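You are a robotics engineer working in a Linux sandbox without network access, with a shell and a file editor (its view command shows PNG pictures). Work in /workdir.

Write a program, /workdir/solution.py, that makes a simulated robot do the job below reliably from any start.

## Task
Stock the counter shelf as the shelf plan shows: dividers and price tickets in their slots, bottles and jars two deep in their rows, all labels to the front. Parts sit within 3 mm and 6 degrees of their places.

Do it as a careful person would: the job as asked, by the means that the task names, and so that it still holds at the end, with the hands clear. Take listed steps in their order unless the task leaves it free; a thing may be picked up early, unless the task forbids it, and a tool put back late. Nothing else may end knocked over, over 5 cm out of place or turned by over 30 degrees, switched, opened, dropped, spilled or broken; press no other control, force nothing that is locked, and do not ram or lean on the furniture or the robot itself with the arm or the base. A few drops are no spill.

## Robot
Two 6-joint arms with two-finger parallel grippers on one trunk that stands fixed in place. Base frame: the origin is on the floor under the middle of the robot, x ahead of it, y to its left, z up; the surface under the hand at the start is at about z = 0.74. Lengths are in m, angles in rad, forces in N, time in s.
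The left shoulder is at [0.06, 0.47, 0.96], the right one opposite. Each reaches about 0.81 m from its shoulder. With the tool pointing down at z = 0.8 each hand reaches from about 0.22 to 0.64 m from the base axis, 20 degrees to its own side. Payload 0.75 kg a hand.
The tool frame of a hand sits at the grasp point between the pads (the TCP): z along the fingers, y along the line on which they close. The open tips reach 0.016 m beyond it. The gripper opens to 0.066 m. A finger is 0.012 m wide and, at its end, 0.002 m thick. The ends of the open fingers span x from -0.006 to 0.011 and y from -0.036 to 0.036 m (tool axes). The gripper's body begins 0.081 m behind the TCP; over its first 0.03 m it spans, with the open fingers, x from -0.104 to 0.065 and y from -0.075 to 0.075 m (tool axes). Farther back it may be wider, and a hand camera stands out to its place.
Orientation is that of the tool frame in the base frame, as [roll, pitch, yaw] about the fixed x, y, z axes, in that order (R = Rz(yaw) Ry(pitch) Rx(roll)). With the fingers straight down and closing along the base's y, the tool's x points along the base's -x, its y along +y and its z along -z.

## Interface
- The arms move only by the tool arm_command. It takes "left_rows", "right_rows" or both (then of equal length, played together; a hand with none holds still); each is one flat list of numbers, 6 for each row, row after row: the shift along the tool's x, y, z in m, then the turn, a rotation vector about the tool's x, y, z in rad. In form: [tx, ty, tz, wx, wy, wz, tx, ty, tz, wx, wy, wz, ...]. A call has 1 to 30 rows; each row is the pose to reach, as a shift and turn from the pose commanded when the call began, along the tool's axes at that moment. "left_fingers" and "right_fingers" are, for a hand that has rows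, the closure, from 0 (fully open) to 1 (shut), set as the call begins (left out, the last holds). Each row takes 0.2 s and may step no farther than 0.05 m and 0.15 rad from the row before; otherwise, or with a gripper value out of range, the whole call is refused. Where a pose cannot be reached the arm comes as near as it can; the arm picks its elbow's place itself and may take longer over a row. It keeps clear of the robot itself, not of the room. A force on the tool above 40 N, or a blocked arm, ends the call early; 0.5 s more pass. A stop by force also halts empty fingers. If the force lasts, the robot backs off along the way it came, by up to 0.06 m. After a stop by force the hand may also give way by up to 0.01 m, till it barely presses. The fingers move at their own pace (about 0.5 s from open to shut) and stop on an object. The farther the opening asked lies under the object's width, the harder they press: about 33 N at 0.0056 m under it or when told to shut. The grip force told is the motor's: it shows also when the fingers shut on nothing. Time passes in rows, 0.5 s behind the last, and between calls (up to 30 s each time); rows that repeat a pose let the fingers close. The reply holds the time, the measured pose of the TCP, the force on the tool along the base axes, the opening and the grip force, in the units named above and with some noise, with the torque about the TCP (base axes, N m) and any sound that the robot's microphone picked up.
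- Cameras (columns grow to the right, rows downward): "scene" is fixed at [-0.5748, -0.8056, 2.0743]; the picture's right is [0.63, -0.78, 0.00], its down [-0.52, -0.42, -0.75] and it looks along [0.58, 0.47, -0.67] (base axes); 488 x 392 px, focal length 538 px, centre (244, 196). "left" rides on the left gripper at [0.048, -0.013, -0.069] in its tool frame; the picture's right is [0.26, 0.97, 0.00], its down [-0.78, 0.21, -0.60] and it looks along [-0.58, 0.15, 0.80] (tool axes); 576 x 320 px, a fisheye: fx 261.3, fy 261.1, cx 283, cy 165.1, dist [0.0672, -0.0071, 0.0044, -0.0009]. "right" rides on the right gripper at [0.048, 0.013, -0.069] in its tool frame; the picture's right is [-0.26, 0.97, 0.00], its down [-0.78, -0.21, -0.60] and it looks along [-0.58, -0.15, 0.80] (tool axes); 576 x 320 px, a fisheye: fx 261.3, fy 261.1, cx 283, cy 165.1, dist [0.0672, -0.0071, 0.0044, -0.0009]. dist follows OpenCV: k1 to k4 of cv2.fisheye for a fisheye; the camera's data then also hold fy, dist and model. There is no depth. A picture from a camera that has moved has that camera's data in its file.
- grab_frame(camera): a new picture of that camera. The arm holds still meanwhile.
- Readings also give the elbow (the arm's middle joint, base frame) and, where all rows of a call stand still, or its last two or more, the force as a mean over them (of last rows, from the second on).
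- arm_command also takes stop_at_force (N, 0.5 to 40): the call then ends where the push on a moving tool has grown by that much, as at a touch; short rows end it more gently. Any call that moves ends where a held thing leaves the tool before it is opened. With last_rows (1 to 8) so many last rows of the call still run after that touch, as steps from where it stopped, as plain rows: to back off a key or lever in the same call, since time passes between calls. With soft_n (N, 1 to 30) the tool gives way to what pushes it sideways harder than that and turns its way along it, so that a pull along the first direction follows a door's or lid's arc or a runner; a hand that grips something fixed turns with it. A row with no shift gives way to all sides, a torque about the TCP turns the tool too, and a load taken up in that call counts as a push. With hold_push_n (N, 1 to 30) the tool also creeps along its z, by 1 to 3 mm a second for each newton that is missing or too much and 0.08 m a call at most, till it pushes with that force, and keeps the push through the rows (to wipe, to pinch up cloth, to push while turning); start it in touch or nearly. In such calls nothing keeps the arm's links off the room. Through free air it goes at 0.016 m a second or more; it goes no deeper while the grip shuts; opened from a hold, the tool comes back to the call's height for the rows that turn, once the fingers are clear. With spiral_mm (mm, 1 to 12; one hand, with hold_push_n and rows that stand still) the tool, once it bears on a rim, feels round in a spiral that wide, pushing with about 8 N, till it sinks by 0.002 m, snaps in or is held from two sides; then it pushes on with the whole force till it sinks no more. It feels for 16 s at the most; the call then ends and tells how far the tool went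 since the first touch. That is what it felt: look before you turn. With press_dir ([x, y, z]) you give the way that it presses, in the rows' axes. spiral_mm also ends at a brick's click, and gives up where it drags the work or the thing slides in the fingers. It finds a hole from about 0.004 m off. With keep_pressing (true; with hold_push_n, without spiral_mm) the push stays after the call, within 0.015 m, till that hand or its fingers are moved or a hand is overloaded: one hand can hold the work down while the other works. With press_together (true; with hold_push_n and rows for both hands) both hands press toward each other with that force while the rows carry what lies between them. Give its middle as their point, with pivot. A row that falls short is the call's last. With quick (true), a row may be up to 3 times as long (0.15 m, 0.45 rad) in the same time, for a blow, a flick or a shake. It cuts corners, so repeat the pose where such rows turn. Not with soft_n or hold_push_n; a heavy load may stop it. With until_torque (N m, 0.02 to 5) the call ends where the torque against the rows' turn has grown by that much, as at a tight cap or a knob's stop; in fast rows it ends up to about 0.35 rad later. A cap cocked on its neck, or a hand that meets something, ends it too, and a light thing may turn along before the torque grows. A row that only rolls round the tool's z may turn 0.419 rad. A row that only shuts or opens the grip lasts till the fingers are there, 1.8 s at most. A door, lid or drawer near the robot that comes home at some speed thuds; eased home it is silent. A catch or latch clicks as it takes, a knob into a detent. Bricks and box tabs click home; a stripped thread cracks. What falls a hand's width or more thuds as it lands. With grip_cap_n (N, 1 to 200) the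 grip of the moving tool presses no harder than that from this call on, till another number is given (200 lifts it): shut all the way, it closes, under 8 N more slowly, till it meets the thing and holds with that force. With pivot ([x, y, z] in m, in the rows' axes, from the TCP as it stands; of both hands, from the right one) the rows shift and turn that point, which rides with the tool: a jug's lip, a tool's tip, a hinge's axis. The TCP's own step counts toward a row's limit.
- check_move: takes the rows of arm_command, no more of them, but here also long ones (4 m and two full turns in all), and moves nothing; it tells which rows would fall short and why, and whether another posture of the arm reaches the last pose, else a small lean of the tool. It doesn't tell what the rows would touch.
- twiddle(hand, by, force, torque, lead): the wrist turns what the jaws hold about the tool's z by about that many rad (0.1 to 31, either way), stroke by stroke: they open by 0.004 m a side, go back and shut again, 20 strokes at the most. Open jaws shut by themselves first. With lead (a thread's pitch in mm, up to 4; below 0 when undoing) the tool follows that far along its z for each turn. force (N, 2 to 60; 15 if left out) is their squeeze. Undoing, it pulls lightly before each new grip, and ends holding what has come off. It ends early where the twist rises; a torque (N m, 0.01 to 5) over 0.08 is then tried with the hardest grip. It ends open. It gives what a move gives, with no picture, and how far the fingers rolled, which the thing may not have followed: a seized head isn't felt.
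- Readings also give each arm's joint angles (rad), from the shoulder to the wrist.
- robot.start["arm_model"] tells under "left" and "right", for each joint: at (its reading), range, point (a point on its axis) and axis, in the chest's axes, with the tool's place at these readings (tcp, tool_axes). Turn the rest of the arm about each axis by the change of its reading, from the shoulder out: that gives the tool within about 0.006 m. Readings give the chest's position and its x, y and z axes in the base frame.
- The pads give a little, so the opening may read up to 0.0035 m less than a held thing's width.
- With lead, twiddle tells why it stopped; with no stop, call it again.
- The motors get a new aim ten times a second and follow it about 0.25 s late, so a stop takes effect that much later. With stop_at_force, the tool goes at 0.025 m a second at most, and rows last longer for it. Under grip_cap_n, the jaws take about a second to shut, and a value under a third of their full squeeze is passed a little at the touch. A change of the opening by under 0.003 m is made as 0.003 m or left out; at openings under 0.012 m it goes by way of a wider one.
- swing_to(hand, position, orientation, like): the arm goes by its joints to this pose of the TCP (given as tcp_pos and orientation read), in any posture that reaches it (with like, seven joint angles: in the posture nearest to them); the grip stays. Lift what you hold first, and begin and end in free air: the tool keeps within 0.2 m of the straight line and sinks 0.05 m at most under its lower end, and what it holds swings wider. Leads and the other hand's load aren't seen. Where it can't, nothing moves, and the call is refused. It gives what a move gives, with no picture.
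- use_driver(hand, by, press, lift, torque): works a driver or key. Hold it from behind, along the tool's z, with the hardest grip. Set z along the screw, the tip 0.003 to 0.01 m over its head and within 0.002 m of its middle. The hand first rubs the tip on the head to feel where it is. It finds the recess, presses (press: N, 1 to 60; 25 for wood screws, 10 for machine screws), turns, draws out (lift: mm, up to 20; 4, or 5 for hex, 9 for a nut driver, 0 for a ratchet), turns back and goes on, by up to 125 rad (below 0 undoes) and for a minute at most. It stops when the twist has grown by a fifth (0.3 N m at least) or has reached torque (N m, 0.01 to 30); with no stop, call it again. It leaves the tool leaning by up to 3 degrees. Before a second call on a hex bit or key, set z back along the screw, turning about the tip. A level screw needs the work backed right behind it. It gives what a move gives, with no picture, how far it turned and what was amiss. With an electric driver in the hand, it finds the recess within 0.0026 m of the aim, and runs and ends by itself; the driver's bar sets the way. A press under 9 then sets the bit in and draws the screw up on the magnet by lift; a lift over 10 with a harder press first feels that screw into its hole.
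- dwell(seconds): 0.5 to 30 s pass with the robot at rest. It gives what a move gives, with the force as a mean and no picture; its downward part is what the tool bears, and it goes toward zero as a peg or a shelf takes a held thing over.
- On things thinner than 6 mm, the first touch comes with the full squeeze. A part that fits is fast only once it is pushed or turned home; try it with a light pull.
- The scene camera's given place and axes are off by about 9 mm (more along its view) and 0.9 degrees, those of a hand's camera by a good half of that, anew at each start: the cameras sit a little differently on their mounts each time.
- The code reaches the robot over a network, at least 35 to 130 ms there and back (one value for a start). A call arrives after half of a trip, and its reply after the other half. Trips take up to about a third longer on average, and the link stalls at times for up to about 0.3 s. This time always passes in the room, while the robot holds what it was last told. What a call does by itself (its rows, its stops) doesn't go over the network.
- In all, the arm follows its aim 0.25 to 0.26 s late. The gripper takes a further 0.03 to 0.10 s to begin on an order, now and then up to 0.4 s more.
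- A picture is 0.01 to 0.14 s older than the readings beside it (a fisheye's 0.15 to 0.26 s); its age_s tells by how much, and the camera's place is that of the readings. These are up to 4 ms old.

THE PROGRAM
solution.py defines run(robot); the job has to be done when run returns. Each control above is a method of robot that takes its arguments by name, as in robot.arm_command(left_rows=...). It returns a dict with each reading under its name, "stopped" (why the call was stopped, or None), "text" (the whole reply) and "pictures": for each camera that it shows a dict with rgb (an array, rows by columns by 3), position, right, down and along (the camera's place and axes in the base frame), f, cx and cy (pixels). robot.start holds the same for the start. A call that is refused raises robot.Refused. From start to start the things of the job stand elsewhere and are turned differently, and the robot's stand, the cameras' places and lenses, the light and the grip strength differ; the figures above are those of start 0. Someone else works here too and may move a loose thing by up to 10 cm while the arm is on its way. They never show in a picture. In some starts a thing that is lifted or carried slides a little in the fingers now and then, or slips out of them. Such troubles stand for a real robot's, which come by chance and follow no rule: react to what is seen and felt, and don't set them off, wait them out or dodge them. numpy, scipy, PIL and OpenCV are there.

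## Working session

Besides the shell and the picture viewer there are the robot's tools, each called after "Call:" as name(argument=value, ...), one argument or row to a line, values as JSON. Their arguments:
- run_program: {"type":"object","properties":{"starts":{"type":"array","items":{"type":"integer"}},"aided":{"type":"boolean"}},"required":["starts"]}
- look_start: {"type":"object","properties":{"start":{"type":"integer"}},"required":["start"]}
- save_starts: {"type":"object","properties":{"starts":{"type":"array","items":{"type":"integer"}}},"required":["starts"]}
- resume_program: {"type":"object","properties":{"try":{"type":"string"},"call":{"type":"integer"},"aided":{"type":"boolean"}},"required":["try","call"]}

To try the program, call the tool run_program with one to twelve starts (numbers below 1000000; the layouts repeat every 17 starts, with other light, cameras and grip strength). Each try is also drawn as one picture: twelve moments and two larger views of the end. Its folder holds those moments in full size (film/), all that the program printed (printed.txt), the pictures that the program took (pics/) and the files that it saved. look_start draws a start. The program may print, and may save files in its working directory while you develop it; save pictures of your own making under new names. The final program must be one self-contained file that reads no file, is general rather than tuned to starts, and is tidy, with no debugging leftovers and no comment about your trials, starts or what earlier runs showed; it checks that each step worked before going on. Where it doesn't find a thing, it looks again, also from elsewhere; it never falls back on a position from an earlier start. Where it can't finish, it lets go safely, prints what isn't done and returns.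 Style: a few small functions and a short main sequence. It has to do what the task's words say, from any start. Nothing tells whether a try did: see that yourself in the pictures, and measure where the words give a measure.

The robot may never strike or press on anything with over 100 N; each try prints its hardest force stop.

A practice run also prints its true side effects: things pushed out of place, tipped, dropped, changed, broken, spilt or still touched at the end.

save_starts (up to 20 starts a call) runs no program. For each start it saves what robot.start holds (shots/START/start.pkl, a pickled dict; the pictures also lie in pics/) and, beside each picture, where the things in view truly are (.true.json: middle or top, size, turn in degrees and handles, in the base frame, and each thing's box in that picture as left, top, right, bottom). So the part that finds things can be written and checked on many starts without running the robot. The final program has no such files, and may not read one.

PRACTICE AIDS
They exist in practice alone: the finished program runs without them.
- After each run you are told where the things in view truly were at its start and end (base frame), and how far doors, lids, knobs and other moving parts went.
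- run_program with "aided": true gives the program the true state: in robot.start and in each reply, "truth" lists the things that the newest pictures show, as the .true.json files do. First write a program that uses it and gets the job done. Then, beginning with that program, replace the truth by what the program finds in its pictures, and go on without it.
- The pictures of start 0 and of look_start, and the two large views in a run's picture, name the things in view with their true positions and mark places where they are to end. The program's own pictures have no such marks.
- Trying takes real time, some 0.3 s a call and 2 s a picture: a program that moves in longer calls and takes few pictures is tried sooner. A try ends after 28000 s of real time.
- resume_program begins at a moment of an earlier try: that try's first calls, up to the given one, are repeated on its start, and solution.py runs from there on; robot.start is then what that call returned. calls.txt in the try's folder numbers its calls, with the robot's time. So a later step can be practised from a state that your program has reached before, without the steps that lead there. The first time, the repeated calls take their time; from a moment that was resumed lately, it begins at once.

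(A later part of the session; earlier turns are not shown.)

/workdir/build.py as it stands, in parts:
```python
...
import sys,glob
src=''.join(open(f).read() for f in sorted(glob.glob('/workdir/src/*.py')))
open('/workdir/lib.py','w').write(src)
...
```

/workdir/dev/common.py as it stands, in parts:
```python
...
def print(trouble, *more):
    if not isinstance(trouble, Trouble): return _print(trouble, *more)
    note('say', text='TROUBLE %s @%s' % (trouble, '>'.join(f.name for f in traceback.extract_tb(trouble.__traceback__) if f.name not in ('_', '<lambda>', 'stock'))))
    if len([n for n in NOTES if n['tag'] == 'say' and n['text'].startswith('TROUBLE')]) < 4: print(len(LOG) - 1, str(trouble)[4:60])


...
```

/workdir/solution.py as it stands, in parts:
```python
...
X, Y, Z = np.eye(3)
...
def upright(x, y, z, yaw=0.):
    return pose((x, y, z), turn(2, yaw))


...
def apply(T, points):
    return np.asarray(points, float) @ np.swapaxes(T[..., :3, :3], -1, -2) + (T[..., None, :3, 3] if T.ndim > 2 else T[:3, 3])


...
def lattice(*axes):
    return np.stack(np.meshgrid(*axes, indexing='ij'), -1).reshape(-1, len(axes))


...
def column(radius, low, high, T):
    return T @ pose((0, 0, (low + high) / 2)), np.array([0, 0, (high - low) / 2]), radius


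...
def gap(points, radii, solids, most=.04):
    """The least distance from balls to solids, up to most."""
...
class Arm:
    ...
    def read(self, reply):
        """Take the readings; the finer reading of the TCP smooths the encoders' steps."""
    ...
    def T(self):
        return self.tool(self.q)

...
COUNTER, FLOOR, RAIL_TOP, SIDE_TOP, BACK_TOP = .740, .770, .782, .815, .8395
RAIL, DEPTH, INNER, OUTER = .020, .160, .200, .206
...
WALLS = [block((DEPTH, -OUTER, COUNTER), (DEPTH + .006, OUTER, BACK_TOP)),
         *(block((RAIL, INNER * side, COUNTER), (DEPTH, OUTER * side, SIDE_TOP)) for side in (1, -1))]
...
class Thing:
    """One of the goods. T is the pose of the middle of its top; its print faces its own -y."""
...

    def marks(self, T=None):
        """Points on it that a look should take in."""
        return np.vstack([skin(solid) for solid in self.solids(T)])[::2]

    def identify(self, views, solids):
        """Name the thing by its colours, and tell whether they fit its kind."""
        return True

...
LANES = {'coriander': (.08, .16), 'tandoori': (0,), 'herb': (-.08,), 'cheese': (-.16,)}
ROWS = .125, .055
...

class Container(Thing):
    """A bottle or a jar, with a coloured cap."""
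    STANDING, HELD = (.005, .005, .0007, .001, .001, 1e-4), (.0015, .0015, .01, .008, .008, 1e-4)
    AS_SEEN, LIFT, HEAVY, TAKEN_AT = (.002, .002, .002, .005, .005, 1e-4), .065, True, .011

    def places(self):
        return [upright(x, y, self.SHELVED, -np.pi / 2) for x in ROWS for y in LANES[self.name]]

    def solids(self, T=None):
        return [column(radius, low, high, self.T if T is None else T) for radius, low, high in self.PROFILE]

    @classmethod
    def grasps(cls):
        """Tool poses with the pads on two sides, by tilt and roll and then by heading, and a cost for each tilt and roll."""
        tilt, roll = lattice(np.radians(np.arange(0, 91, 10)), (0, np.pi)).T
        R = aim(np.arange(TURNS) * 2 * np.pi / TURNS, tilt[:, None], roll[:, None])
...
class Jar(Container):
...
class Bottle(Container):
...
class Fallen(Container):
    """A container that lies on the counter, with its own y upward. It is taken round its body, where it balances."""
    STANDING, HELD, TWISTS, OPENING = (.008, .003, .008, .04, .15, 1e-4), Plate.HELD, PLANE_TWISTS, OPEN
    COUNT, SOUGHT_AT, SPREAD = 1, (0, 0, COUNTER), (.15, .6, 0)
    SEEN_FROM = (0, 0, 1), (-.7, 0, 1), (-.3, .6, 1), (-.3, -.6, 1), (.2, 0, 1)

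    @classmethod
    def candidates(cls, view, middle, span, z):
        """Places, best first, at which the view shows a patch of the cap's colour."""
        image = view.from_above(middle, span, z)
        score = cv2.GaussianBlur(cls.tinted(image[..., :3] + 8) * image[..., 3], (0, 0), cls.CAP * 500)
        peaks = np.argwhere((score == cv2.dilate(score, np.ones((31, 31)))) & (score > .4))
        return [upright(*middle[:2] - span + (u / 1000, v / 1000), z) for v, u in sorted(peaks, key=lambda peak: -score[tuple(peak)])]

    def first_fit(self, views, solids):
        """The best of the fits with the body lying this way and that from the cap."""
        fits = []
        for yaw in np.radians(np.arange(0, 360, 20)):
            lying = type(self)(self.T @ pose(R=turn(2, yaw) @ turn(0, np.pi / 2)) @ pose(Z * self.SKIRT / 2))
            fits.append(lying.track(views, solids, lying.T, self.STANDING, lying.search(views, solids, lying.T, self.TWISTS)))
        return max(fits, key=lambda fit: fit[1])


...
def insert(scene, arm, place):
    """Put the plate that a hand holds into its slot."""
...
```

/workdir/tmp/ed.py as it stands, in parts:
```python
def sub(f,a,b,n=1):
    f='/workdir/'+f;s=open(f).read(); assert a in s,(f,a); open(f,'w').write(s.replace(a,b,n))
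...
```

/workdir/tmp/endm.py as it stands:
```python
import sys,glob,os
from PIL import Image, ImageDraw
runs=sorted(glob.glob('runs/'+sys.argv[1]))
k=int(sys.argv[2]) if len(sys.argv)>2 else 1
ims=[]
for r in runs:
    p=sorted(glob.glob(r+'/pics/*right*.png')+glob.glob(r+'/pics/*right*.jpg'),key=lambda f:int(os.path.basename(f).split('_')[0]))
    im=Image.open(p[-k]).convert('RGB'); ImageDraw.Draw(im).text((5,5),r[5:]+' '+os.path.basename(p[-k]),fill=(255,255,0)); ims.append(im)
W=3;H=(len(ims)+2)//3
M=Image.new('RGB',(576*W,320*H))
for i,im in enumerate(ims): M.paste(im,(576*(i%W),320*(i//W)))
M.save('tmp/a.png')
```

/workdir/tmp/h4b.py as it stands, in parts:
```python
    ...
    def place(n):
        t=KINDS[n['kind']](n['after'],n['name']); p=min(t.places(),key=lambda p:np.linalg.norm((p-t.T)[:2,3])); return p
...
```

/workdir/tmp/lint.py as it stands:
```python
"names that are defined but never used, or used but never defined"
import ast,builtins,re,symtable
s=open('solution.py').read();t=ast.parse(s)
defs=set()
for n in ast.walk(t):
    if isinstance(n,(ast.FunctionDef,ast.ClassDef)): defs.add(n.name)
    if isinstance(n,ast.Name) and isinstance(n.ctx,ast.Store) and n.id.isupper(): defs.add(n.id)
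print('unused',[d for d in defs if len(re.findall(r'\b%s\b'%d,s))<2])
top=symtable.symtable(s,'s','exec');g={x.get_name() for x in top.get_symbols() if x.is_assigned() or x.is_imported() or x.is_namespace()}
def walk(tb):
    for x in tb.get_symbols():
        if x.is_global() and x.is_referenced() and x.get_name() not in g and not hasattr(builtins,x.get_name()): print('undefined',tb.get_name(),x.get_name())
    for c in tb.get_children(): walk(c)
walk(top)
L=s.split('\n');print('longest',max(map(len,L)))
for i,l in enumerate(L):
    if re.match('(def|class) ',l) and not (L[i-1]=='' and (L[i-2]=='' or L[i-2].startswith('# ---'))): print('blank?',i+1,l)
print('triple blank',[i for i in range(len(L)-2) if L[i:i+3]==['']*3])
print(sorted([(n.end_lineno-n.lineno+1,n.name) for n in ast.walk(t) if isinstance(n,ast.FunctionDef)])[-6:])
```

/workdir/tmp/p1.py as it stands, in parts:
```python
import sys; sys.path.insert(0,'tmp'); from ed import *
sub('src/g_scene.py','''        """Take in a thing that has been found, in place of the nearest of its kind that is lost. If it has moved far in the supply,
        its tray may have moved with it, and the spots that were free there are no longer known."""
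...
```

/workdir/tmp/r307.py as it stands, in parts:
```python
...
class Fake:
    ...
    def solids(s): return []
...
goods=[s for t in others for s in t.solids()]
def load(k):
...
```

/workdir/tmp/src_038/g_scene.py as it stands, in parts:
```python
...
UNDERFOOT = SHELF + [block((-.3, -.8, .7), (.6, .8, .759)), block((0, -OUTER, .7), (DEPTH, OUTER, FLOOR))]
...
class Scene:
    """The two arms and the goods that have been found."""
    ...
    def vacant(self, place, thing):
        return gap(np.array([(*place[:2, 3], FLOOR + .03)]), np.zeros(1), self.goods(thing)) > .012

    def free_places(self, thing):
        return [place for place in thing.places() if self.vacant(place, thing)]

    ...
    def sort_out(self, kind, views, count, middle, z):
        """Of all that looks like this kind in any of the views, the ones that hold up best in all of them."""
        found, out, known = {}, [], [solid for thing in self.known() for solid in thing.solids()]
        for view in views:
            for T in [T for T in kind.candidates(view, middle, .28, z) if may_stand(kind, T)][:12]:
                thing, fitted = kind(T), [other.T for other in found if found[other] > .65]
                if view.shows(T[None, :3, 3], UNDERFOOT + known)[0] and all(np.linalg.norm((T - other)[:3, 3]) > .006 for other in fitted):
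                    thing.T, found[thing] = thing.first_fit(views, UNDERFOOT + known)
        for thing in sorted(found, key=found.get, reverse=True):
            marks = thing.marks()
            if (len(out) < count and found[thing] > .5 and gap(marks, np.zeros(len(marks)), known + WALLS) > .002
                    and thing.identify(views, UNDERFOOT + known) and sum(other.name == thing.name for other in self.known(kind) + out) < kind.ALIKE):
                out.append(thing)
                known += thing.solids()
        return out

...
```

```bash
cd /workdir && export OMP_NUM_THREADS=1 OPENBLAS_NUM_THREADS=1 && grep -ln "def marks" src/*.py; grep -ln "^class Container" src/*.py; python3 - <<'E'
import sys,glob; sys.path.insert(0,'tmp')
from ed import *
f=[p for p in glob.glob('src/*.py') if 'def marks' in open(p).read()][0]
sub(f,'''    def identify(self, views, solids):
        """Name the thing by its colours''','''    def clear_of(self, solids):
        """Whether there is room for it among these solids."""
        marks = self.marks()
        return gap(marks, np.zeros(len(marks)), solids) > .002

    def identify(self, views, solids):
        """Name the thing by its colours''')
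f=[p for p in glob.glob('src/*.py') if 'class Container' in open(p).read()][0]
sub(f,'''        return [column(radius, low, high, self.T if T is None else T) for radius, low, high in self.PROFILE]
''','''        return [column(radius, low, high, self.T if T is None else T) for radius, low, high in self.PROFILE]

    def clear_of(self, solids):
        """Whether there is room for its foot, which may well touch a divider, a wall or a neighbour."""
        return gap(apply(self.T, Z[None] * (.02 - self.HEIGHT)), np.zeros(1), solids) > self.RADIUS - .004
''')
sub(f,'''(-.3, .6, 1), (-.3, -.6, 1), (.2, 0, 1)
''','''(-.3, .6, 1), (-.3, -.6, 1), (.2, 0, 1)
    clear_of = Thing.clear_of
''')
f='src/g_scene.py'
sub(f,'''            marks = thing.marks()
            if (len(out) < count and found[thing] > .5 and gap(marks, np.zeros(len(marks)), known + WALLS) > .002
                    and thing.identify(views, UNDERFOOT + known) and sum(''','''            if (len(out) < count and found[thing] > .5 and thing.clear_of(known + WALLS) and thing.identify(views, UNDERFOOT + known)
                    and sum(''')
sub(f,'''        return gap(np.array([(*place[:2, 3], FLOOR + .03)]), np.zeros(1), self.goods(thing)) > .012
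''','''        """Whether nothing else stands on a place, or has been lost above it."""
        above = lattice([place[0, 3]], [place[1, 3]], FLOOR + np.arange(.03, .2, .04))
        return gap(above, np.zeros(len(above)), self.goods(thing)) > .012
''')
E
python3 build.py && python3 build.py final && python3 tmp/lint.py; diff tmp/final_040.py solution.py
cat > tmp/r307b.py <<'E'
import sys; sys.path.insert(0,'tmp')
from r307 import *
sc=Scene.__new__(Scene); sc.things=list(others); sc.vacated={Jar:[],Bottle:[]}
mid=np.array((DEPTH/2,0,Jar.SHELVED))
for ks in (693,697,700),(693,697,700,703,705),(720,723,726,728,731):
    views=[load(k) for k in ks]
    print(ks,[(t.name,np.round(t.T[:3,3],4)) for t in sc.sort_out(Jar,views,5,mid,Jar.SHELVED)], 'extra bottles',len(sc.sort_out(Bottle,views,2,np.array((DEPTH/2,0,Bottle.SHELVED)),Bottle.SHELVED)))
# bottles are found again when unknown
sc.things=[t for t in others if not isinstance(t,Bottle)]
print([np.round(t.T[:2,3],3) for t in sc.sort_out(Bottle,[load(k) for k in (693,697,700,703,705)],4,np.array((DEPTH/2,0,Bottle.SHELVED)),Bottle.SHELVED)])
# places
sc.things=list(others); j=Jar(upright(0,-.36,Jar.STORED),'herb'); print('free',[np.round(p[:2,3],3) for p in sc.free_places(j)])
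for z in (0,.02,.065,.12):
    l=Jar(upright(ROWS[0],-.08,Jar.SHELVED+z),'herb'); l.lost=True; sc.things=others+[l]; print('lost',z,[np.round(p[:2,3],3) for p in sc.free_places(j)],len(sc.free_places(Jar(j.T,'cheese'))),len(sc.free_places(Jar(j.T,'tandoori'))))
full=others+[Jar(upright(x,LANES[n][0],Jar.SHELVED,-np.pi/2),n) for n in('tandoori','herb','cheese') for x in ROWS][1:]
sc.things=full; print('own place free on a full shelf',[len(sc.free_places(t)) for t in full])
for t in full[-5:]+full[:5]: assert t.clear_of(sc.goods(t)+WALLS) and not t.clear_of(sc.goods())
E
python3 tmp/r307b.py; cat tmp/m7_040.txt
```

```text
src/e_things.py
src/f_containers.py
unused ['run', '__str__']
longest 162
triple blank []
[(25, 'calibrate'), (25, 'face'), (25, 'move_container'), (25, 'plan_standing_up'), (28, 'slide_in'), (39, 'plan_container')]
876a877,881
>     def clear_of(self, solids):
>         """Whether there is room for it among these solids."""
>         marks = self.marks()
>         return gap(marks, np.zeros(len(marks)), solids) > .002
> 
1128a1134,1137
>     def clear_of(self, solids):
>         """Whether there is room for its foot, which may well touch a divider, a wall or a neighbour."""
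>         return gap(apply(self.T, Z[None] * (.02 - self.HEIGHT)), np.zeros(1), solids) > self.RADIUS - .004
> 
1246a1256
>     clear_of = Thing.clear_of
1326c1336,1338
<         return gap(np.array([(*place[:2, 3], FLOOR + .03)]), np.zeros(1), self.goods(thing)) > .012
---
>         """Whether nothing else stands on a place, or has been lost above it."""
>         above = lattice([place[0, 3]], [place[1, 3]], FLOOR + np.arange(.03, .2, .04))
>         return gap(above, np.zeros(len(above)), self.goods(thing)) > .012
1379,1381c1391,1392
<             marks = thing.marks()
<             if (len(out) < count and found[thing] > .5 and gap(marks, np.zeros(len(marks)), known + WALLS) > .002
<                     and thing.identify(views, UNDERFOOT + known) and sum(other.name == thing.name for other in self.known(kind) + out) < kind.ALIKE):
---
>             if (len(out) < count and found[thing] > .5 and thing.clear_of(known + WALLS) and thing.identify(views, UNDERFOOT + known)
>                     and sum(other.name == thing.name for other in self.known(kind) + out) < kind.ALIKE):
(693, 697, 700) [('herb', array([ 0.1264, -0.0701,  0.8591]))] extra bottles 0
(693, 697, 700, 703, 705) [('herb', array([ 0.1261, -0.0707,  0.8595]))] extra bottles 0
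720 0.73
723 0.67
726 0.68
728 0.81
731 0.5
(720, 723, 726, 728, 731) [('herb', array([ 0.1263, -0.071 ,  0.8591]))] extra bottles 0
[array([0.124, 0.157]), array([0.055, 0.077]), array([0.055, 0.159]), array([0.124, 0.079])]
free [array([ 0.125, -0.08 ]), array([ 0.055, -0.08 ])]
lost 0 [array([ 0.055, -0.08 ])] 2 1
lost 0.02 [array([ 0.055, -0.08 ])] 2 1
lost 0.065 [array([ 0.055, -0.08 ])] 2 1
lost 0.12 [array([ 0.055, -0.08 ])] 2 1
own place free on a full shelf [1, 1, 1, 1, 1, 1, 1, 1, 1, 1, 1, 1, 1, 1, 1, 1, 1, 1]
306 6 | tF 0.7 mm +1°(0.68,n1029) -34°(0.63,n789) | cF 0.5 mm -0°(0.74,n858)
307 6 | tF 1.2 mm +130°(0.54,n613) +1°(0.58,n563) | cF 1.1 mm +16°(0.76,n693) +170°(0.58,n659)
308 6 | tF 1.0 mm -1°(0.71,n1047) -0°(0.55,n1042) +1°(0.53,n977) | cF 1.3 mm -0°(0.65,n995) +1°(0.73,n712)
309 7 | tF 1.3 mm -0°(0.59,n1032) +1°(0.73,n938) | cF 0.4 mm -3°(0.52,n1004) -62°(0.53,n677)
310 6 | tF 0.6 mm +1°(0.69,n1038) -0°(0.52,n963) -9°(0.45,n796) | cF 1.8 mm -1°(0.65,n950) -0°(0.51,n913)
311 8 | tF 1.8 mm -0°(0.65,n1051) +2°(0.64,n998) | cF 1.5 mm -2°(0.64,n955) +1°(0.56,n303)
312 7 | tF 1.0 mm -0°(0.65,n1028) -1°(0.61,n991) -1°(0.54,n894) | cF 1.0 mm -3°(0.46,n1024) -1°(0.61,n871) +5°(0.60,n478)
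313 7 | tF 1.4 mm +1°(0.71,n1071) -0°(0.87,n1002) +1°(0.86,n998) | cF 1.0 mm -1°(0.65,n1004) +153°(0.49,n384)
314 6 | tF 0.7 mm -0°(0.85,n1026) +1°(0.79,n1000) +3°(0.47,n809) | cF 1.1 mm -0°(0.85,n1046) -0°(0.88,n940)
315 5 | tF 0.2 mm -0°(0.55,n913) +26°(0.60,n765) | cF 0.3 mm +20°(0.70,n514)
```

```bash
cd /workdir && cp solution.py tmp/final_041.py
```

```text
(no output)
```

Call:
run_program(
  starts=[307,318,319,320,321,322,323,324,325,326,327,328],
  aided=false,
)

```text
start 307: the program ran to its end; ended at 1992 s after 858 calls; force stops 0; side effects: none; picture: runs/041_start307/film.png
truly, at the start (base frame, m): shelf divider middle [0.355, 0.382, 0.778], turned 5.0 degrees; shelf divider middle [0.358, 0.345, 0.778], turned 5.0 degrees; shelf divider middle [0.361, 0.307, 0.778], turned 5.0 degrees; shelf divider middle [0.364, 0.269, 0.778], turned 5.0 degrees; herb price ticket middle [0.297, 0.141, 0.772], turned -91.0 degrees; cheese price ticket middle [0.295, 0.058, 0.772], turned -91.0 degrees; coriander price ticket middle [0.293, -0.025, 0.772], turned -91.0 degrees; tandoori price ticket middle [0.291, -0.108, 0.772], turned -91.0 degrees; coriander sauce bottle middle [0.583, 0.395, 0.842], turned -51.0 degrees; coriander sauce bottle middle [0.589, 0.32, 0.842], turned -96.0 degrees; coriander sauce bottle middle [0.659, 0.401, 0.842], turned -136.0 degrees; coriander sauce bottle middle [0.664, 0.325, 0.842], turned -66.0 degrees; herb dip jar middle [0.361, -0.272, 0.788], turned -126.0 degrees; tandoori dip jar middle [0.352, -0.355, 0.788], turned -81.0 degrees; cheese dip jar middle [0.445, -0.28, 0.788], turned -56.0 degrees; herb dip jar middle [0.436, -0.364, 0.788], turned -91.0 degrees
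truly, at the end (base frame, m): shelf divider middle [0.52, 0.145, 0.788], turned -180.0 degrees; shelf divider middle [0.52, 0.065, 0.788], turned -180.0 degrees; shelf divider middle [0.52, -0.015, 0.788], turned 0.0 degrees; shelf divider middle [0.52, -0.095, 0.788], turned -180.0 degrees; herb price ticket middle [0.44, -0.055, 0.794], turned -90.0 degrees; cheese price ticket middle [0.44, -0.134, 0.794], turned -90.0 degrees; coriander price ticket middle [0.44, 0.145, 0.794], turned -90.0 degrees; tandoori price ticket middle [0.44, 0.025, 0.794], turned -90.0 degrees; coriander sauce bottle middle [0.554, 0.105, 0.868], turned -91.0 degrees; coriander sauce bottle middle [0.555, 0.185, 0.868], turned -89.0 degrees; coriander sauce bottle middle [0.485, 0.105, 0.868], turned -90.0 degrees; coriander sauce bottle middle [0.485, 0.184, 0.868], turned -89.0 degrees; herb dip jar middle [0.555, -0.055, 0.814], turned -90.0 degrees; tandoori dip jar middle [0.556, 0.025, 0.814], turned -89.0 degrees; cheese dip jar middle [0.556, -0.135, 0.814], turned -90.0 degrees; herb dip jar middle [0.487, -0.055, 0.814], turned -93.0 degrees
the coriander ticket is not seen where it should be
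the right arm has stopped: out of reach
the right arm has stopped: stopped in row 9 (right hand): the held thing left the tool; the commanded pose is now the measured one
the right arm has stopped: stopped in row 12 (right hand): the held thing left the tool; the commanded pose is now the measured one

start 318: the program ran to its end; ended at 1870 s after 765 calls; force stops 0; side effects: none; picture: runs/041_start318/film.png
truly, at the start (base frame, m): shelf divider middle [0.457, 0.368, 0.778], turned -6.0 degrees; shelf divider middle [0.453, 0.331, 0.778], turned -6.0 degrees; shelf divider middle [0.45, 0.293, 0.778], turned -6.0 degrees; shelf divider middle [0.446, 0.255, 0.778], turned -6.0 degrees; herb price ticket middle [0.385, 0.126, 0.772], turned -97.0 degrees; cheese price ticket middle [0.375, 0.043, 0.772], turned -97.0 degrees; coriander price ticket middle [0.365, -0.039, 0.772], turned -97.0 degrees; tandoori price ticket middle [0.355, -0.122, 0.772], turned -97.0 degrees; coriander sauce bottle middle [0.638, 0.325, 0.842], turned -71.0 degrees; coriander sauce bottle middle [0.617, 0.252, 0.842], turned -116.0 degrees; coriander sauce bottle middle [0.711, 0.303, 0.842], turned -156.0 degrees; coriander sauce bottle middle [0.69, 0.23, 0.842], turned -86.0 degrees; herb dip jar middle [0.421, -0.321, 0.788], turned -142.0 degrees; tandoori dip jar middle [0.389, -0.399, 0.788], turned -97.0 degrees; cheese dip jar middle [0.5, -0.354, 0.788], turned -72.0 degrees; herb dip jar middle [0.468, -0.431, 0.788], turned -107.0 degrees
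truly, at the end (base frame, m): shelf divider middle [0.57, -0.145, 0.788], turned -180.0 degrees; shelf divider middle [0.57, -0.065, 0.788], turned 180.0 degrees; shelf divider middle [0.57, 0.015, 0.788], turned 0.0 degrees; shelf divider middle [0.57, 0.095, 0.788], turned 0.0 degrees; herb price ticket middle [0.49, -0.105, 0.794], turned -90.0 degrees; cheese price ticket middle [0.49, -0.184, 0.794], turned -90.0 degrees; coriander price ticket middle [0.49, 0.095, 0.794], turned -90.0 degrees; tandoori price ticket middle [0.49, -0.024, 0.794], turned -90.0 degrees; coriander sauce bottle middle [0.605, 0.135, 0.868], turned -89.0 degrees; coriander sauce bottle middle [0.606, 0.054, 0.868], turned -90.0 degrees; coriander sauce bottle middle [0.536, 0.134, 0.868], turned -89.0 degrees; coriander sauce bottle middle [0.533, 0.056, 0.868], turned -89.0 degrees; herb dip jar middle [0.604, -0.106, 0.814], turned -90.0 degrees; tandoori dip jar middle [0.606, -0.024, 0.814], turned -90.0 degrees; cheese dip jar middle [0.606, -0.185, 0.814], turned -90.0 degrees; herb dip jar middle [0.535, -0.105, 0.814], turned -90.0 degrees

start 319: the program ran to its end; ended at 2081 s after 860 calls; force stops 0; side effects: none; picture: runs/041_start319/film.png
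truly, at the start (base frame, m): shelf divider middle [0.366, 0.268, 0.778], turned 9.0 degrees; shelf divider middle [0.372, 0.231, 0.778], turned 9.0 degrees; shelf divider middle [0.378, 0.193, 0.778], turned 9.0 degrees; shelf divider middle [0.384, 0.156, 0.778], turned 9.0 degrees; herb price ticket middle [0.309, 0.054, 0.772], turned -92.0 degrees; cheese price ticket middle [0.307, -0.029, 0.772], turned -92.0 degrees; coriander price ticket middle [0.305, -0.112, 0.772], turned -92.0 degrees; tandoori price ticket middle [0.302, -0.195, 0.772], turned -92.0 degrees; coriander sauce bottle middle [0.611, 0.285, 0.842], turned -71.0 degrees; coriander sauce bottle middle [0.59, 0.212, 0.842], turned -116.0 degrees; coriander sauce bottle middle [0.684, 0.264, 0.842], turned -156.0 degrees; coriander sauce bottle middle [0.662, 0.191, 0.842], turned -86.0 degrees; herb dip jar middle [0.466, -0.373, 0.788], turned -141.0 degrees; tandoori dip jar middle [0.436, -0.451, 0.788], turned -96.0 degrees; cheese dip jar middle [0.546, -0.403, 0.788], turned -71.0 degrees; herb dip jar middle [0.516, -0.482, 0.788], turned -106.0 degrees
truly, at the end (base frame, m): shelf divider middle [0.52, 0.045, 0.788], turned 180.0 degrees; shelf divider middle [0.52, -0.035, 0.788], turned 0.0 degrees; shelf divider middle [0.52, -0.115, 0.788], turned 180.0 degrees; shelf divider middle [0.52, -0.195, 0.788], turned 180.0 degrees; herb price ticket middle [0.44, -0.155, 0.794], turned -90.0 degrees; cheese price ticket middle [0.44, -0.235, 0.794], turned -90.0 degrees; coriander price ticket middle [0.44, 0.045, 0.794], turned -90.0 degrees; tandoori price ticket middle [0.44, -0.075, 0.794], turned -90.0 degrees; coriander sauce bottle middle [0.556, 0.084, 0.868], turned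 -92.0 degrees; coriander sauce bottle middle [0.555, 0.005, 0.868], turned -91.0 degrees; coriander sauce bottle middle [0.485, 0.085, 0.868], turned -90.0 degrees; coriander sauce bottle middle [0.484, 0.004, 0.868], turned -90.0 degrees; herb dip jar middle [0.555, -0.155, 0.814], turned -90.0 degrees; tandoori dip jar middle [0.555, -0.075, 0.814], turned -90.0 degrees; cheese dip jar middle [0.555, -0.235, 0.814], turned -89.0 degrees; herb dip jar middle [0.485, -0.155, 0.814], turned -90.0 degrees
the left arm has stopped: stopped in row 6 (left hand): the held thing left the tool; the commanded pose is now the measured one

start 320: the program ran to its end; ended at 1869 s after 765 calls; force stops 0; side effects: none; picture: runs/041_start320/film.png
truly, at the start (base frame, m): shelf divider middle [0.429, 0.357, 0.778], turned -23.0 degrees; shelf divider middle [0.414, 0.322, 0.778], turned -23.0 degrees; shelf divider middle [0.399, 0.287, 0.778], turned -23.0 degrees; shelf divider middle [0.384, 0.252, 0.778], turned -23.0 degrees; herb price ticket middle [0.356, 0.114, 0.772], turned -83.0 degrees; cheese price ticket middle [0.366, 0.031, 0.772], turned -83.0 degrees; coriander price ticket middle [0.376, -0.051, 0.772], turned -83.0 degrees; tandoori price ticket middle [0.386, -0.134, 0.772], turned -83.0 degrees; coriander sauce bottle middle [0.642, 0.346, 0.842], turned -68.0 degrees; coriander sauce bottle middle [0.625, 0.272, 0.842], turned -113.0 degrees; coriander sauce bottle middle [0.716, 0.329, 0.842], turned -153.0 degrees; coriander sauce bottle middle [0.699, 0.255, 0.842], turned -83.0 degrees; herb dip jar middle [0.356, -0.365, 0.788], turned -110.0 degrees; tandoori dip jar middle [0.371, -0.448, 0.788], turned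 -65.0 degrees; cheese dip jar middle [0.44, -0.35, 0.788], turned -40.0 degrees; herb dip jar middle [0.455, -0.432, 0.788], turned -75.0 degrees
truly, at the end (base frame, m): shelf divider middle [0.52, -0.145, 0.788], turned 180.0 degrees; shelf divider middle [0.52, -0.065, 0.788], turned -180.0 degrees; shelf divider middle [0.52, 0.015, 0.788], turned -180.0 degrees; shelf divider middle [0.52, 0.095, 0.788], turned -180.0 degrees; herb price ticket middle [0.44, -0.105, 0.794], turned -90.0 degrees; cheese price ticket middle [0.44, -0.185, 0.794], turned -90.0 degrees; coriander price ticket middle [0.44, 0.095, 0.794], turned -90.0 degrees; tandoori price ticket middle [0.44, -0.025, 0.794], turned -90.0 degrees; coriander sauce bottle middle [0.555, 0.134, 0.868], turned -90.0 degrees; coriander sauce bottle middle [0.556, 0.055, 0.868], turned -90.0 degrees; coriander sauce bottle middle [0.485, 0.135, 0.868], turned -89.0 degrees; coriander sauce bottle middle [0.486, 0.056, 0.868], turned -91.0 degrees; herb dip jar middle [0.555, -0.106, 0.814], turned -90.0 degrees; tandoori dip jar middle [0.555, -0.024, 0.814], turned -89.0 degrees; cheese dip jar middle [0.555, -0.185, 0.814], turned -90.0 degrees; herb dip jar middle [0.486, -0.105, 0.814], turned -90.0 degrees

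start 321: the program ran to its end; ended at 1833 s after 769 calls; force stops 0; side effects: none; picture: runs/041_start321/film.png
truly, at the start (base frame, m): shelf divider middle [0.343, 0.463, 0.778], turned 2.0 degrees; shelf divider middle [0.344, 0.425, 0.778], turned 2.0 degrees; shelf divider middle [0.346, 0.387, 0.778], turned 2.0 degrees; shelf divider middle [0.347, 0.349, 0.778], turned 2.0 degrees; herb price ticket middle [0.319, 0.151, 0.772], turned -76.0 degrees; cheese price ticket middle [0.34, 0.071, 0.772], turned -76.0 degrees; coriander price ticket middle [0.361, -0.01, 0.772], turned -76.0 degrees; tandoori price ticket middle [0.381, -0.09, 0.772], turned -76.0 degrees; coriander sauce bottle middle [0.504, 0.432, 0.842], turned -53.0 degrees; coriander sauce bottle middle [0.506, 0.356, 0.842], turned -98.0 degrees; coriander sauce bottle middle [0.58, 0.434, 0.842], turned -138.0 degrees; coriander sauce bottle middle [0.582, 0.358, 0.842], turned -68.0 degrees; herb dip jar middle [0.415, -0.23, 0.788], turned -122.0 degrees; tandoori dip jar middle [0.412, -0.314, 0.788], turned -77.0 degrees; cheese dip jar middle [0.5, -0.233, 0.788], turned -52.0 degrees; herb dip jar middle [0.497, -0.317, 0.788], turned -87.0 degrees
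truly, at the end (base frame, m): shelf divider middle [0.52, -0.045, 0.788], turned 180.0 degrees; shelf divider middle [0.52, 0.195, 0.788], turned 0.0 degrees; shelf divider middle [0.52, 0.115, 0.788], turned 0.0 degrees; shelf divider middle [0.52, 0.035, 0.788], turned 0.0 degrees; herb price ticket middle [0.44, -0.005, 0.794], turned -90.0 degrees; cheese price ticket middle [0.44, -0.085, 0.794], turned -90.0 degrees; coriander price ticket middle [0.44, 0.195, 0.794], turned -90.0 degrees; tandoori price ticket middle [0.44, 0.075, 0.794], turned -90.0 degrees; coriander sauce bottle middle [0.556, 0.155, 0.868], turned -91.0 degrees; coriander sauce bottle middle [0.556, 0.236, 0.868], turned -89.0 degrees; coriander sauce bottle middle [0.485, 0.155, 0.868], turned -89.0 degrees; coriander sauce bottle middle [0.486, 0.237, 0.868], turned -90.0 degrees; herb dip jar middle [0.555, -0.005, 0.814], turned -91.0 degrees; tandoori dip jar middle [0.556, 0.075, 0.814], turned -91.0 degrees; cheese dip jar middle [0.555, -0.085, 0.814], turned -91.0 degrees; herb dip jar middle [0.484, -0.005, 0.814], turned -89.0 degrees

start 322: the program ran to its end; ended at 1809 s after 746 calls; force stops 0; side effects: none; picture: runs/041_start322/film.png
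truly, at the start (base frame, m): shelf divider middle [0.346, 0.282, 0.778], turned -3.0 degrees; shelf divider middle [0.344, 0.244, 0.778], turned -3.0 degrees; shelf divider middle [0.343, 0.207, 0.778], turned -3.0 degrees; shelf divider middle [0.341, 0.169, 0.778], turned -3.0 degrees; herb price ticket middle [0.327, 0.082, 0.772], turned -87.0 degrees; cheese price ticket middle [0.332, -0.001, 0.772], turned -87.0 degrees; coriander price ticket middle [0.337, -0.084, 0.772], turned -87.0 degrees; tandoori price ticket middle [0.342, -0.167, 0.772], turned -87.0 degrees; coriander sauce bottle middle [0.5, 0.302, 0.842], turned -50.0 degrees; coriander sauce bottle middle [0.507, 0.226, 0.842], turned -95.0 degrees; coriander sauce bottle middle [0.576, 0.309, 0.842], turned -135.0 degrees; coriander sauce bottle middle [0.582, 0.233, 0.842], turned -65.0 degrees; herb dip jar middle [0.324, -0.418, 0.788], turned -105.0 degrees; tandoori dip jar middle [0.346, -0.499, 0.788], turned -60.0 degrees; cheese dip jar middle [0.406, -0.396, 0.788], turned -35.0 degrees; herb dip jar middle [0.428, -0.477, 0.788], turned -70.0 degrees
truly, at the end (base frame, m): shelf divider middle [0.52, -0.195, 0.788], turned -180.0 degrees; shelf divider middle [0.52, -0.115, 0.788], turned 180.0 degrees; shelf divider middle [0.52, -0.035, 0.788], turned 0.0 degrees; shelf divider middle [0.52, 0.045, 0.788], turned -180.0 degrees; herb price ticket middle [0.44, -0.155, 0.794], turned -90.0 degrees; cheese price ticket middle [0.44, -0.235, 0.794], turned -90.0 degrees; coriander price ticket middle [0.44, 0.045, 0.794], turned -90.0 degrees; tandoori price ticket middle [0.44, -0.075, 0.794], turned -90.0 degrees; coriander sauce bottle middle [0.556, 0.005, 0.868],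 turned -92.0 degrees; coriander sauce bottle middle [0.555, 0.085, 0.868], turned -90.0 degrees; coriander sauce bottle middle [0.485, 0.005, 0.868], turned -89.0 degrees; coriander sauce bottle middle [0.485, 0.086, 0.868], turned -90.0 degrees; herb dip jar middle [0.555, -0.155, 0.814], turned -90.0 degrees; tandoori dip jar middle [0.555, -0.076, 0.814], turned -90.0 degrees; cheese dip jar middle [0.556, -0.235, 0.814], turned -90.0 degrees; herb dip jar middle [0.484, -0.156, 0.814], turned -90.0 degrees

start 323: the program ran to its end; ended at 2598 s after 994 calls; force stops 0; side effects: none; picture: runs/041_start323/film.png
truly, at the start (base frame, m): shelf divider middle [0.411, 0.341, 0.778], turned 13.0 degrees; shelf divider middle [0.42, 0.304, 0.778], turned 13.0 degrees; shelf divider middle [0.429, 0.267, 0.778], turned 13.0 degrees; shelf divider middle [0.437, 0.23, 0.778], turned 13.0 degrees; herb price ticket middle [0.378, 0.078, 0.772], turned -98.0 degrees; cheese price ticket middle [0.366, -0.004, 0.772], turned -98.0 degrees; coriander price ticket middle [0.354, -0.087, 0.772], turned -98.0 degrees; tandoori price ticket middle [0.343, -0.169, 0.772], turned -98.0 degrees; coriander sauce bottle middle [0.619, 0.32, 0.842], turned -69.0 degrees; coriander sauce bottle middle [0.6, 0.247, 0.842], turned -114.0 degrees; coriander sauce bottle middle [0.692, 0.301, 0.842], turned -154.0 degrees; coriander sauce bottle middle [0.673, 0.228, 0.842], turned -84.0 degrees; herb dip jar middle [0.382, -0.296, 0.788], turned -136.0 degrees; tandoori dip jar middle [0.359, -0.377, 0.788], turned -91.0 degrees; cheese dip jar middle [0.464, -0.319, 0.788], turned -66.0 degrees; herb dip jar middle [0.441, -0.4, 0.788], turned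 -101.0 degrees
truly, at the end (base frame, m): shelf divider middle [0.52, 0.095, 0.788], turned 0.0 degrees; shelf divider middle [0.52, 0.015, 0.788], turned 0.0 degrees; shelf divider middle [0.52, -0.065, 0.788], turned 180.0 degrees; shelf divider middle [0.52, -0.145, 0.788], turned 180.0 degrees; herb price ticket middle [0.44, -0.105, 0.794], turned -90.0 degrees; cheese price ticket middle [0.44, -0.185, 0.794], turned -90.0 degrees; coriander price ticket middle [0.44, 0.095, 0.794], turned -90.0 degrees; tandoori price ticket middle [0.44, -0.025, 0.794], turned -90.0 degrees; coriander sauce bottle middle [0.555, 0.136, 0.868], turned -91.0 degrees; coriander sauce bottle middle [0.556, 0.055, 0.868], turned -90.0 degrees; coriander sauce bottle middle [0.485, 0.135, 0.868], turned -90.0 degrees; coriander sauce bottle middle [0.485, 0.056, 0.868], turned -90.0 degrees; herb dip jar middle [0.555, -0.105, 0.814], turned -91.0 degrees; tandoori dip jar middle [0.555, -0.025, 0.814], turned -90.0 degrees; cheese dip jar middle [0.557, -0.185, 0.814], turned -90.0 degrees; herb dip jar middle [0.485, -0.106, 0.814], turned -90.0 degrees
the divider is not seen where it should be
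Not done: 1 of the 4 dividers.

start 324: the program ran to its end; ended at 1555 s after 681 calls; force stops 0; side effects: none; picture: runs/041_start324/film.png
truly, at the start (base frame, m): shelf divider middle [0.355, 0.382, 0.778], turned 5.0 degrees; shelf divider middle [0.358, 0.344, 0.778], turned 5.0 degrees; shelf divider middle [0.361, 0.307, 0.778], turned 5.0 degrees; shelf divider middle [0.364, 0.269, 0.778], turned 5.0 degrees; herb price ticket middle [0.297, 0.141, 0.772], turned -92.0 degrees; cheese price ticket middle [0.295, 0.058, 0.772], turned -92.0 degrees; coriander price ticket middle [0.293, -0.025, 0.772], turned -92.0 degrees; tandoori price ticket middle [0.291, -0.108, 0.772], turned -92.0 degrees; coriander sauce bottle middle [0.584, 0.395, 0.842], turned -51.0 degrees; coriander sauce bottle middle [0.589, 0.319, 0.842], turned -96.0 degrees; coriander sauce bottle middle [0.659, 0.4, 0.842], turned -136.0 degrees; coriander sauce bottle middle [0.665, 0.325, 0.842], turned -66.0 degrees; herb dip jar middle [0.36, -0.272, 0.788], turned -126.0 degrees; tandoori dip jar middle [0.352, -0.355, 0.788], turned -81.0 degrees; cheese dip jar middle [0.445, -0.281, 0.788], turned -56.0 degrees; herb dip jar middle [0.436, -0.364, 0.788], turned -91.0 degrees
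truly, at the end (base frame, m): shelf divider middle [0.52, 0.145, 0.788], turned 180.0 degrees; shelf divider middle [0.52, 0.065, 0.788], turned -180.0 degrees; shelf divider middle [0.52, -0.015, 0.788], turned -180.0 degrees; shelf divider middle [0.52, -0.095, 0.788], turned -180.0 degrees; herb price ticket middle [0.44, -0.055, 0.794], turned -90.0 degrees; cheese price ticket middle [0.44, -0.135, 0.794], turned -90.0 degrees; coriander price ticket middle [0.44, 0.145, 0.794], turned -90.0 degrees; tandoori price ticket middle [0.44, 0.025, 0.794], turned -90.0 degrees; coriander sauce bottle middle [0.555, 0.105, 0.868], turned -91.0 degrees; coriander sauce bottle middle [0.556, 0.186, 0.868], turned -90.0 degrees; coriander sauce bottle middle [0.485, 0.105, 0.868], turned -90.0 degrees; coriander sauce bottle middle [0.484, 0.185, 0.868], turned -90.0 degrees; herb dip jar middle [0.554, -0.056, 0.814], turned -89.0 degrees; tandoori dip jar middle [0.556, 0.026, 0.814], turned -90.0 degrees; cheese dip jar middle [0.554, -0.135, 0.814], turned -91.0 degrees; herb dip jar middle [0.485, -0.055, 0.814], turned -91.0 degrees

start 325: the program ran to its end; ended at 2039 s after 814 calls; force stops 0; side effects: none; picture: runs/041_start325/film.png
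truly, at the start (base frame, m): shelf divider middle [0.362, 0.271, 0.778], turned -6.0 degrees; shelf divider middle [0.358, 0.233, 0.778], turned -6.0 degrees; shelf divider middle [0.354, 0.195, 0.778], turned -6.0 degrees; shelf divider middle [0.35, 0.158, 0.778], turned -6.0 degrees; herb price ticket middle [0.359, -0.047, 0.772], turned -90.0 degrees; cheese price ticket middle [0.359, -0.13, 0.772], turned -90.0 degrees; coriander price ticket middle [0.358, -0.213, 0.772], turned -90.0 degrees; tandoori price ticket middle [0.358, -0.296, 0.772], turned -90.0 degrees; coriander sauce bottle middle [0.614, 0.132, 0.842], turned -22.0 degrees; coriander sauce bottle middle [0.656, 0.068, 0.842], turned -67.0 degrees; coriander sauce bottle middle [0.678, 0.173, 0.842], turned -107.0 degrees; coriander sauce bottle middle [0.72, 0.11, 0.842], turned -37.0 degrees; herb dip jar middle [0.405, -0.483, 0.788], turned -104.0 degrees; tandoori dip jar middle [0.427, -0.563, 0.788], turned -59.0 degrees; cheese dip jar middle [0.487, -0.46, 0.788], turned -34.0 degrees; herb dip jar middle [0.509, -0.541, 0.788], turned -69.0 degrees
truly, at the end (base frame, m): shelf divider middle [0.52, -0.245, 0.788], turned -180.0 degrees; shelf divider middle [0.52, -0.165, 0.788], turned -180.0 degrees; shelf divider middle [0.52, -0.085, 0.788], turned -180.0 degrees; shelf divider middle [0.52, -0.005, 0.788], turned 0.0 degrees; herb price ticket middle [0.44, -0.205, 0.794], turned -90.0 degrees; cheese price ticket middle [0.44, -0.285, 0.794], turned -90.0 degrees; coriander price ticket middle [0.44, -0.005, 0.794], turned -90.0 degrees; tandoori price ticket middle [0.44, -0.125, 0.794], turned -90.0 degrees; coriander sauce bottle middle [0.557, -0.045, 0.868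], turned -89.0 degrees; coriander sauce bottle middle [0.556, 0.035, 0.868], turned -90.0 degrees; coriander sauce bottle middle [0.486, -0.045, 0.868], turned -89.0 degrees; coriander sauce bottle middle [0.485, 0.036, 0.868], turned -91.0 degrees; herb dip jar middle [0.555, -0.206, 0.814], turned -90.0 degrees; tandoori dip jar middle [0.556, -0.124, 0.814], turned -90.0 degrees; cheese dip jar middle [0.556, -0.284, 0.814], turned -90.0 degrees; herb dip jar middle [0.484, -0.206, 0.814], turned -93.0 degrees

start 326: the program ran to its end; ended at 1870 s after 792 calls; force stops 0; side effects: none; picture: runs/041_start326/film.png
truly, at the start (base frame, m): shelf divider middle [0.418, 0.458, 0.778], turned 0.0 degrees; shelf divider middle [0.417, 0.42, 0.778], turned 0.0 degrees; shelf divider middle [0.417, 0.382, 0.778], turned 0.0 degrees; shelf divider middle [0.417, 0.344, 0.778], turned 0.0 degrees; herb price ticket middle [0.308, 0.169, 0.772], turned -75.0 degrees; cheese price ticket middle [0.329, 0.088, 0.772], turned -75.0 degrees; coriander price ticket middle [0.35, 0.008, 0.772], turned -75.0 degrees; tandoori price ticket middle [0.371, -0.072, 0.772], turned -75.0 degrees; coriander sauce bottle middle [0.565, 0.456, 0.842], turned -63.0 degrees; coriander sauce bottle middle [0.555, 0.381, 0.842], turned -108.0 degrees; coriander sauce bottle middle [0.64, 0.446, 0.842], turned -148.0 degrees; coriander sauce bottle middle [0.63, 0.371, 0.842], turned -78.0 degrees; herb dip jar middle [0.407, -0.211, 0.788], turned -139.0 degrees; tandoori dip jar middle [0.379, -0.29, 0.788], turned -94.0 degrees; cheese dip jar middle [0.487, -0.238, 0.788], turned -69.0 degrees; herb dip jar middle [0.459, -0.318, 0.788], turned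 -104.0 degrees
truly, at the end (base frame, m): shelf divider middle [0.52, 0.115, 0.788], turned 0.0 degrees; shelf divider middle [0.52, -0.045, 0.788], turned 180.0 degrees; shelf divider middle [0.52, 0.035, 0.788], turned 0.0 degrees; shelf divider middle [0.519, 0.195, 0.788], turned 0.0 degrees; herb price ticket middle [0.44, -0.005, 0.794], turned -90.0 degrees; cheese price ticket middle [0.44, -0.084, 0.794], turned -90.0 degrees; coriander price ticket middle [0.44, 0.195, 0.794], turned -90.0 degrees; tandoori price ticket middle [0.44, 0.075, 0.794], turned -90.0 degrees; coriander sauce bottle middle [0.555, 0.235, 0.868], turned -89.0 degrees; coriander sauce bottle middle [0.555, 0.154, 0.868], turned -90.0 degrees; coriander sauce bottle middle [0.485, 0.236, 0.868], turned -90.0 degrees; coriander sauce bottle middle [0.484, 0.154, 0.868], turned -90.0 degrees; herb dip jar middle [0.554, -0.005, 0.814], turned -91.0 degrees; tandoori dip jar middle [0.556, 0.075, 0.814], turned -88.0 degrees; cheese dip jar middle [0.556, -0.084, 0.814], turned -92.0 degrees; herb dip jar middle [0.485, -0.004, 0.814], turned -91.0 degrees
the left arm has stopped: stopped in row 5 (left hand): the held thing left the tool; the commanded pose is now the measured one

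start 327: the program ran to its end; ended at 1985 s after 833 calls; force stops 0; side effects: none; picture: runs/041_start327/film.png
truly, at the start (base frame, m): shelf divider middle [0.391, 0.252, 0.778], turned 2.0 degrees; shelf divider middle [0.393, 0.214, 0.778], turned 2.0 degrees; shelf divider middle [0.394, 0.176, 0.778], turned 2.0 degrees; shelf divider middle [0.396, 0.138, 0.778], turned 2.0 degrees; herb price ticket middle [0.35, -0.027, 0.772], turned -89.0 degrees; cheese price ticket middle [0.351, -0.11, 0.772], turned -89.0 degrees; coriander price ticket middle [0.352, -0.193, 0.772], turned -89.0 degrees; tandoori price ticket middle [0.353, -0.276, 0.772], turned -89.0 degrees; coriander sauce bottle middle [0.565, 0.231, 0.842], turned -66.0 degrees; coriander sauce bottle middle [0.55, 0.156, 0.842], turned -111.0 degrees; coriander sauce bottle middle [0.639, 0.216, 0.842], turned -151.0 degrees; coriander sauce bottle middle [0.624, 0.142, 0.842], turned -81.0 degrees; herb dip jar middle [0.505, -0.405, 0.788], turned -143.0 degrees; tandoori dip jar middle [0.472, -0.482, 0.788], turned -98.0 degrees; cheese dip jar middle [0.583, -0.438, 0.788], turned -73.0 degrees; herb dip jar middle [0.55, -0.515, 0.788], turned -108.0 degrees
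truly, at the end (base frame, m): shelf divider middle [0.57, -0.005, 0.788], turned 0.0 degrees; shelf divider middle [0.57, -0.085, 0.788], turned -180.0 degrees; shelf divider middle [0.57, -0.165, 0.788], turned 180.0 degrees; shelf divider middle [0.57, -0.245, 0.788], turned 180.0 degrees; herb price ticket middle [0.49, -0.205, 0.794], turned -90.0 degrees; cheese price ticket middle [0.49, -0.285, 0.794], turned -90.0 degrees; coriander price ticket middle [0.49, -0.005, 0.794], turned -90.0 degrees; tandoori price ticket middle [0.49, -0.125, 0.794], turned -90.0 degrees; coriander sauce bottle middle [0.606, -0.044, 0.868], turned -91.0 degrees; coriander sauce bottle middle [0.607, 0.036, 0.868], turned -91.0 degrees; coriander sauce bottle middle [0.534, 0.034, 0.868], turned -90.0 degrees; coriander sauce bottle middle [0.535, -0.045, 0.868], turned -91.0 degrees; herb dip jar middle [0.606, -0.206, 0.814], turned -91.0 degrees; tandoori dip jar middle [0.606, -0.124, 0.814], turned -90.0 degrees; cheese dip jar middle [0.605, -0.285, 0.814], turned -91.0 degrees; herb dip jar middle [0.535, -0.205, 0.814], turned -90.0 degrees
the right arm has stopped: out of reach
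the left arm has stopped: stopped in row 7 (left hand): the held thing left the tool; the commanded pose is now the measured one
the left arm has stopped: stopped in row 15 (left hand): the held thing left the tool; the commanded pose is now the measured one

start 328: the program ran to its end; ended at 1713 s after 731 calls; force stops 0; side effects: none; picture: runs/041_start328/film.png
truly, at the start (base frame, m): shelf divider middle [0.359, 0.473, 0.778], turned 14.0 degrees; shelf divider middle [0.368, 0.436, 0.778], turned 14.0 degrees; shelf divider middle [0.377, 0.399, 0.778], turned 14.0 degrees; shelf divider middle [0.386, 0.362, 0.778], turned 14.0 degrees; herb price ticket middle [0.331, 0.188, 0.772], turned -96.0 degrees; cheese price ticket middle [0.323, 0.105, 0.772], turned -96.0 degrees; coriander price ticket middle [0.314, 0.023, 0.772], turned -96.0 degrees; tandoori price ticket middle [0.306, -0.06, 0.772], turned -96.0 degrees; coriander sauce bottle middle [0.576, 0.44, 0.842], turned -78.0 degrees; coriander sauce bottle middle [0.546, 0.37, 0.842], turned -123.0 degrees; coriander sauce bottle middle [0.646, 0.41, 0.842], turned -163.0 degrees; coriander sauce bottle middle [0.616, 0.34, 0.842], turned -93.0 degrees; herb dip jar middle [0.382, -0.301, 0.788], turned -99.0 degrees; tandoori dip jar middle [0.412, -0.379, 0.788], turned -54.0 degrees; cheese dip jar middle [0.462, -0.27, 0.788], turned -29.0 degrees; herb dip jar middle [0.492, -0.349, 0.788], turned -64.0 degrees
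truly, at the end (base frame, m): shelf divider middle [0.52, 0.195, 0.788], turned 180.0 degrees; shelf divider middle [0.52, 0.115, 0.788], turned 180.0 degrees; shelf divider middle [0.52, 0.035, 0.788], turned -180.0 degrees; shelf divider middle [0.52, -0.045, 0.788], turned 0.0 degrees; herb price ticket middle [0.44, -0.005, 0.794], turned -90.0 degrees; cheese price ticket middle [0.44, -0.085, 0.794], turned -90.0 degrees; coriander price ticket middle [0.44, 0.195, 0.794], turned -90.0 degrees; tandoori price ticket middle [0.44, 0.075, 0.794], turned -90.0 degrees; coriander sauce bottle middle [0.555, 0.234, 0.868], turned -91.0 degrees; coriander sauce bottle middle [0.554, 0.155, 0.868], turned -90.0 degrees; coriander sauce bottle middle [0.485, 0.235, 0.868], turned -90.0 degrees; coriander sauce bottle middle [0.484, 0.156, 0.868], turned -89.0 degrees; herb dip jar middle [0.556, -0.006, 0.814], turned -89.0 degrees; tandoori dip jar middle [0.555, 0.076, 0.814], turned -89.0 degrees; cheese dip jar middle [0.556, -0.084, 0.814], turned -89.0 degrees; herb dip jar middle [0.485, -0.004, 0.814], turned -90.0 degrees
```

```bash
cd /workdir && export OMP_NUM_THREADS=1 OPENBLAS_NUM_THREADS=1; tail -2 tmp/m7_040.txt; (python3 tmp/m7.py '041_start3[01]*' > tmp/m7_041a.txt 2>&1; python3 tmp/m7.py '041_start32[0-2]' > tmp/m7_041b.txt 2>&1) & python3 tmp/m7.py '041_start32[3-8]' > tmp/m7_041c.txt 2>&1; wait; cat tmp/m7_041?.txt; python3 tmp/endm.py '041_start*' 1
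```

```text
316 5 | tF 0.8 mm -0°(0.74,n996) | cF 1.1 mm -128°(0.54,n982) +147°(0.46,n355)
317 7 | tF 1.3 mm -1°(0.59,n1042) -1°(0.64,n1042) -3°(0.76,n1001) | cF 2.0 mm -2°(0.48,n979) +2°(0.51,n704) +153°(0.47,n373)
307 7 | tF 0.7 mm +2°(0.62,n1065) +2°(0.66,n956) +3°(0.46,n910) | cF 0.6 mm -1°(0.67,n1046) +15°(0.58,n473)
318 5 | tF 0.8 mm -0°(0.49,n1032) -0°(0.64,n1018) -4°(0.56,n825) | cF 0.9 mm -3°(0.51,n998) -1°(0.55,n857)
319 3 | tF 1.5 mm +1°(0.56,n1023) -31°(0.51,n790) -3°(0.56,n446) | cF 1.0 mm 
320 5 | tF 1.1 mm -0°(0.82,n1061) -0°(0.77,n910) | cF 1.8 mm +3°(0.51,n912) -1°(0.75,n850) +12°(0.56,n430)
321 6 | tF 1.2 mm -1°(0.80,n1038) -0°(0.85,n984) | cF 1.6 mm +1°(0.77,n847) +1°(0.63,n826) +16°(0.58,n442)
322 2 | tF 1.5 mm -2°(0.49,n399) | cF 0.8 mm 
323 2 | tF 4.2 mm -2°(0.70,n778) | cF 4.7 mm +25°(0.62,n886)
324 7 | tF 0.7 mm -0°(0.59,n1040) -1°(0.48,n1036) -0°(0.70,n933) | cF 1.3 mm +13°(0.52,n460)
325 6 | tF 1.7 mm +1°(0.58,n1047) -0°(0.74,n942) +3°(0.58,n545) | cF 1.8 mm +19°(0.60,n734) -75°(0.48,n392)
326 4 | tF 0.3 mm -0°(0.78,n1032) -24°(0.48,n819) | cF 1.2 mm -1°(0.73,n861) +16°(0.57,n447)
327 5 | tF 1.1 mm +1°(0.76,n1047) -18°(0.74,n543) | cF 1.7 mm +7°(0.53,n792)
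328 6 | tF 0.9 mm +2°(0.50,n1035) -33°(0.46,n815) -0°(0.53,n685) | cF 0.1 mm -2°(0.53,n1027) +30°(0.61,n636)
```

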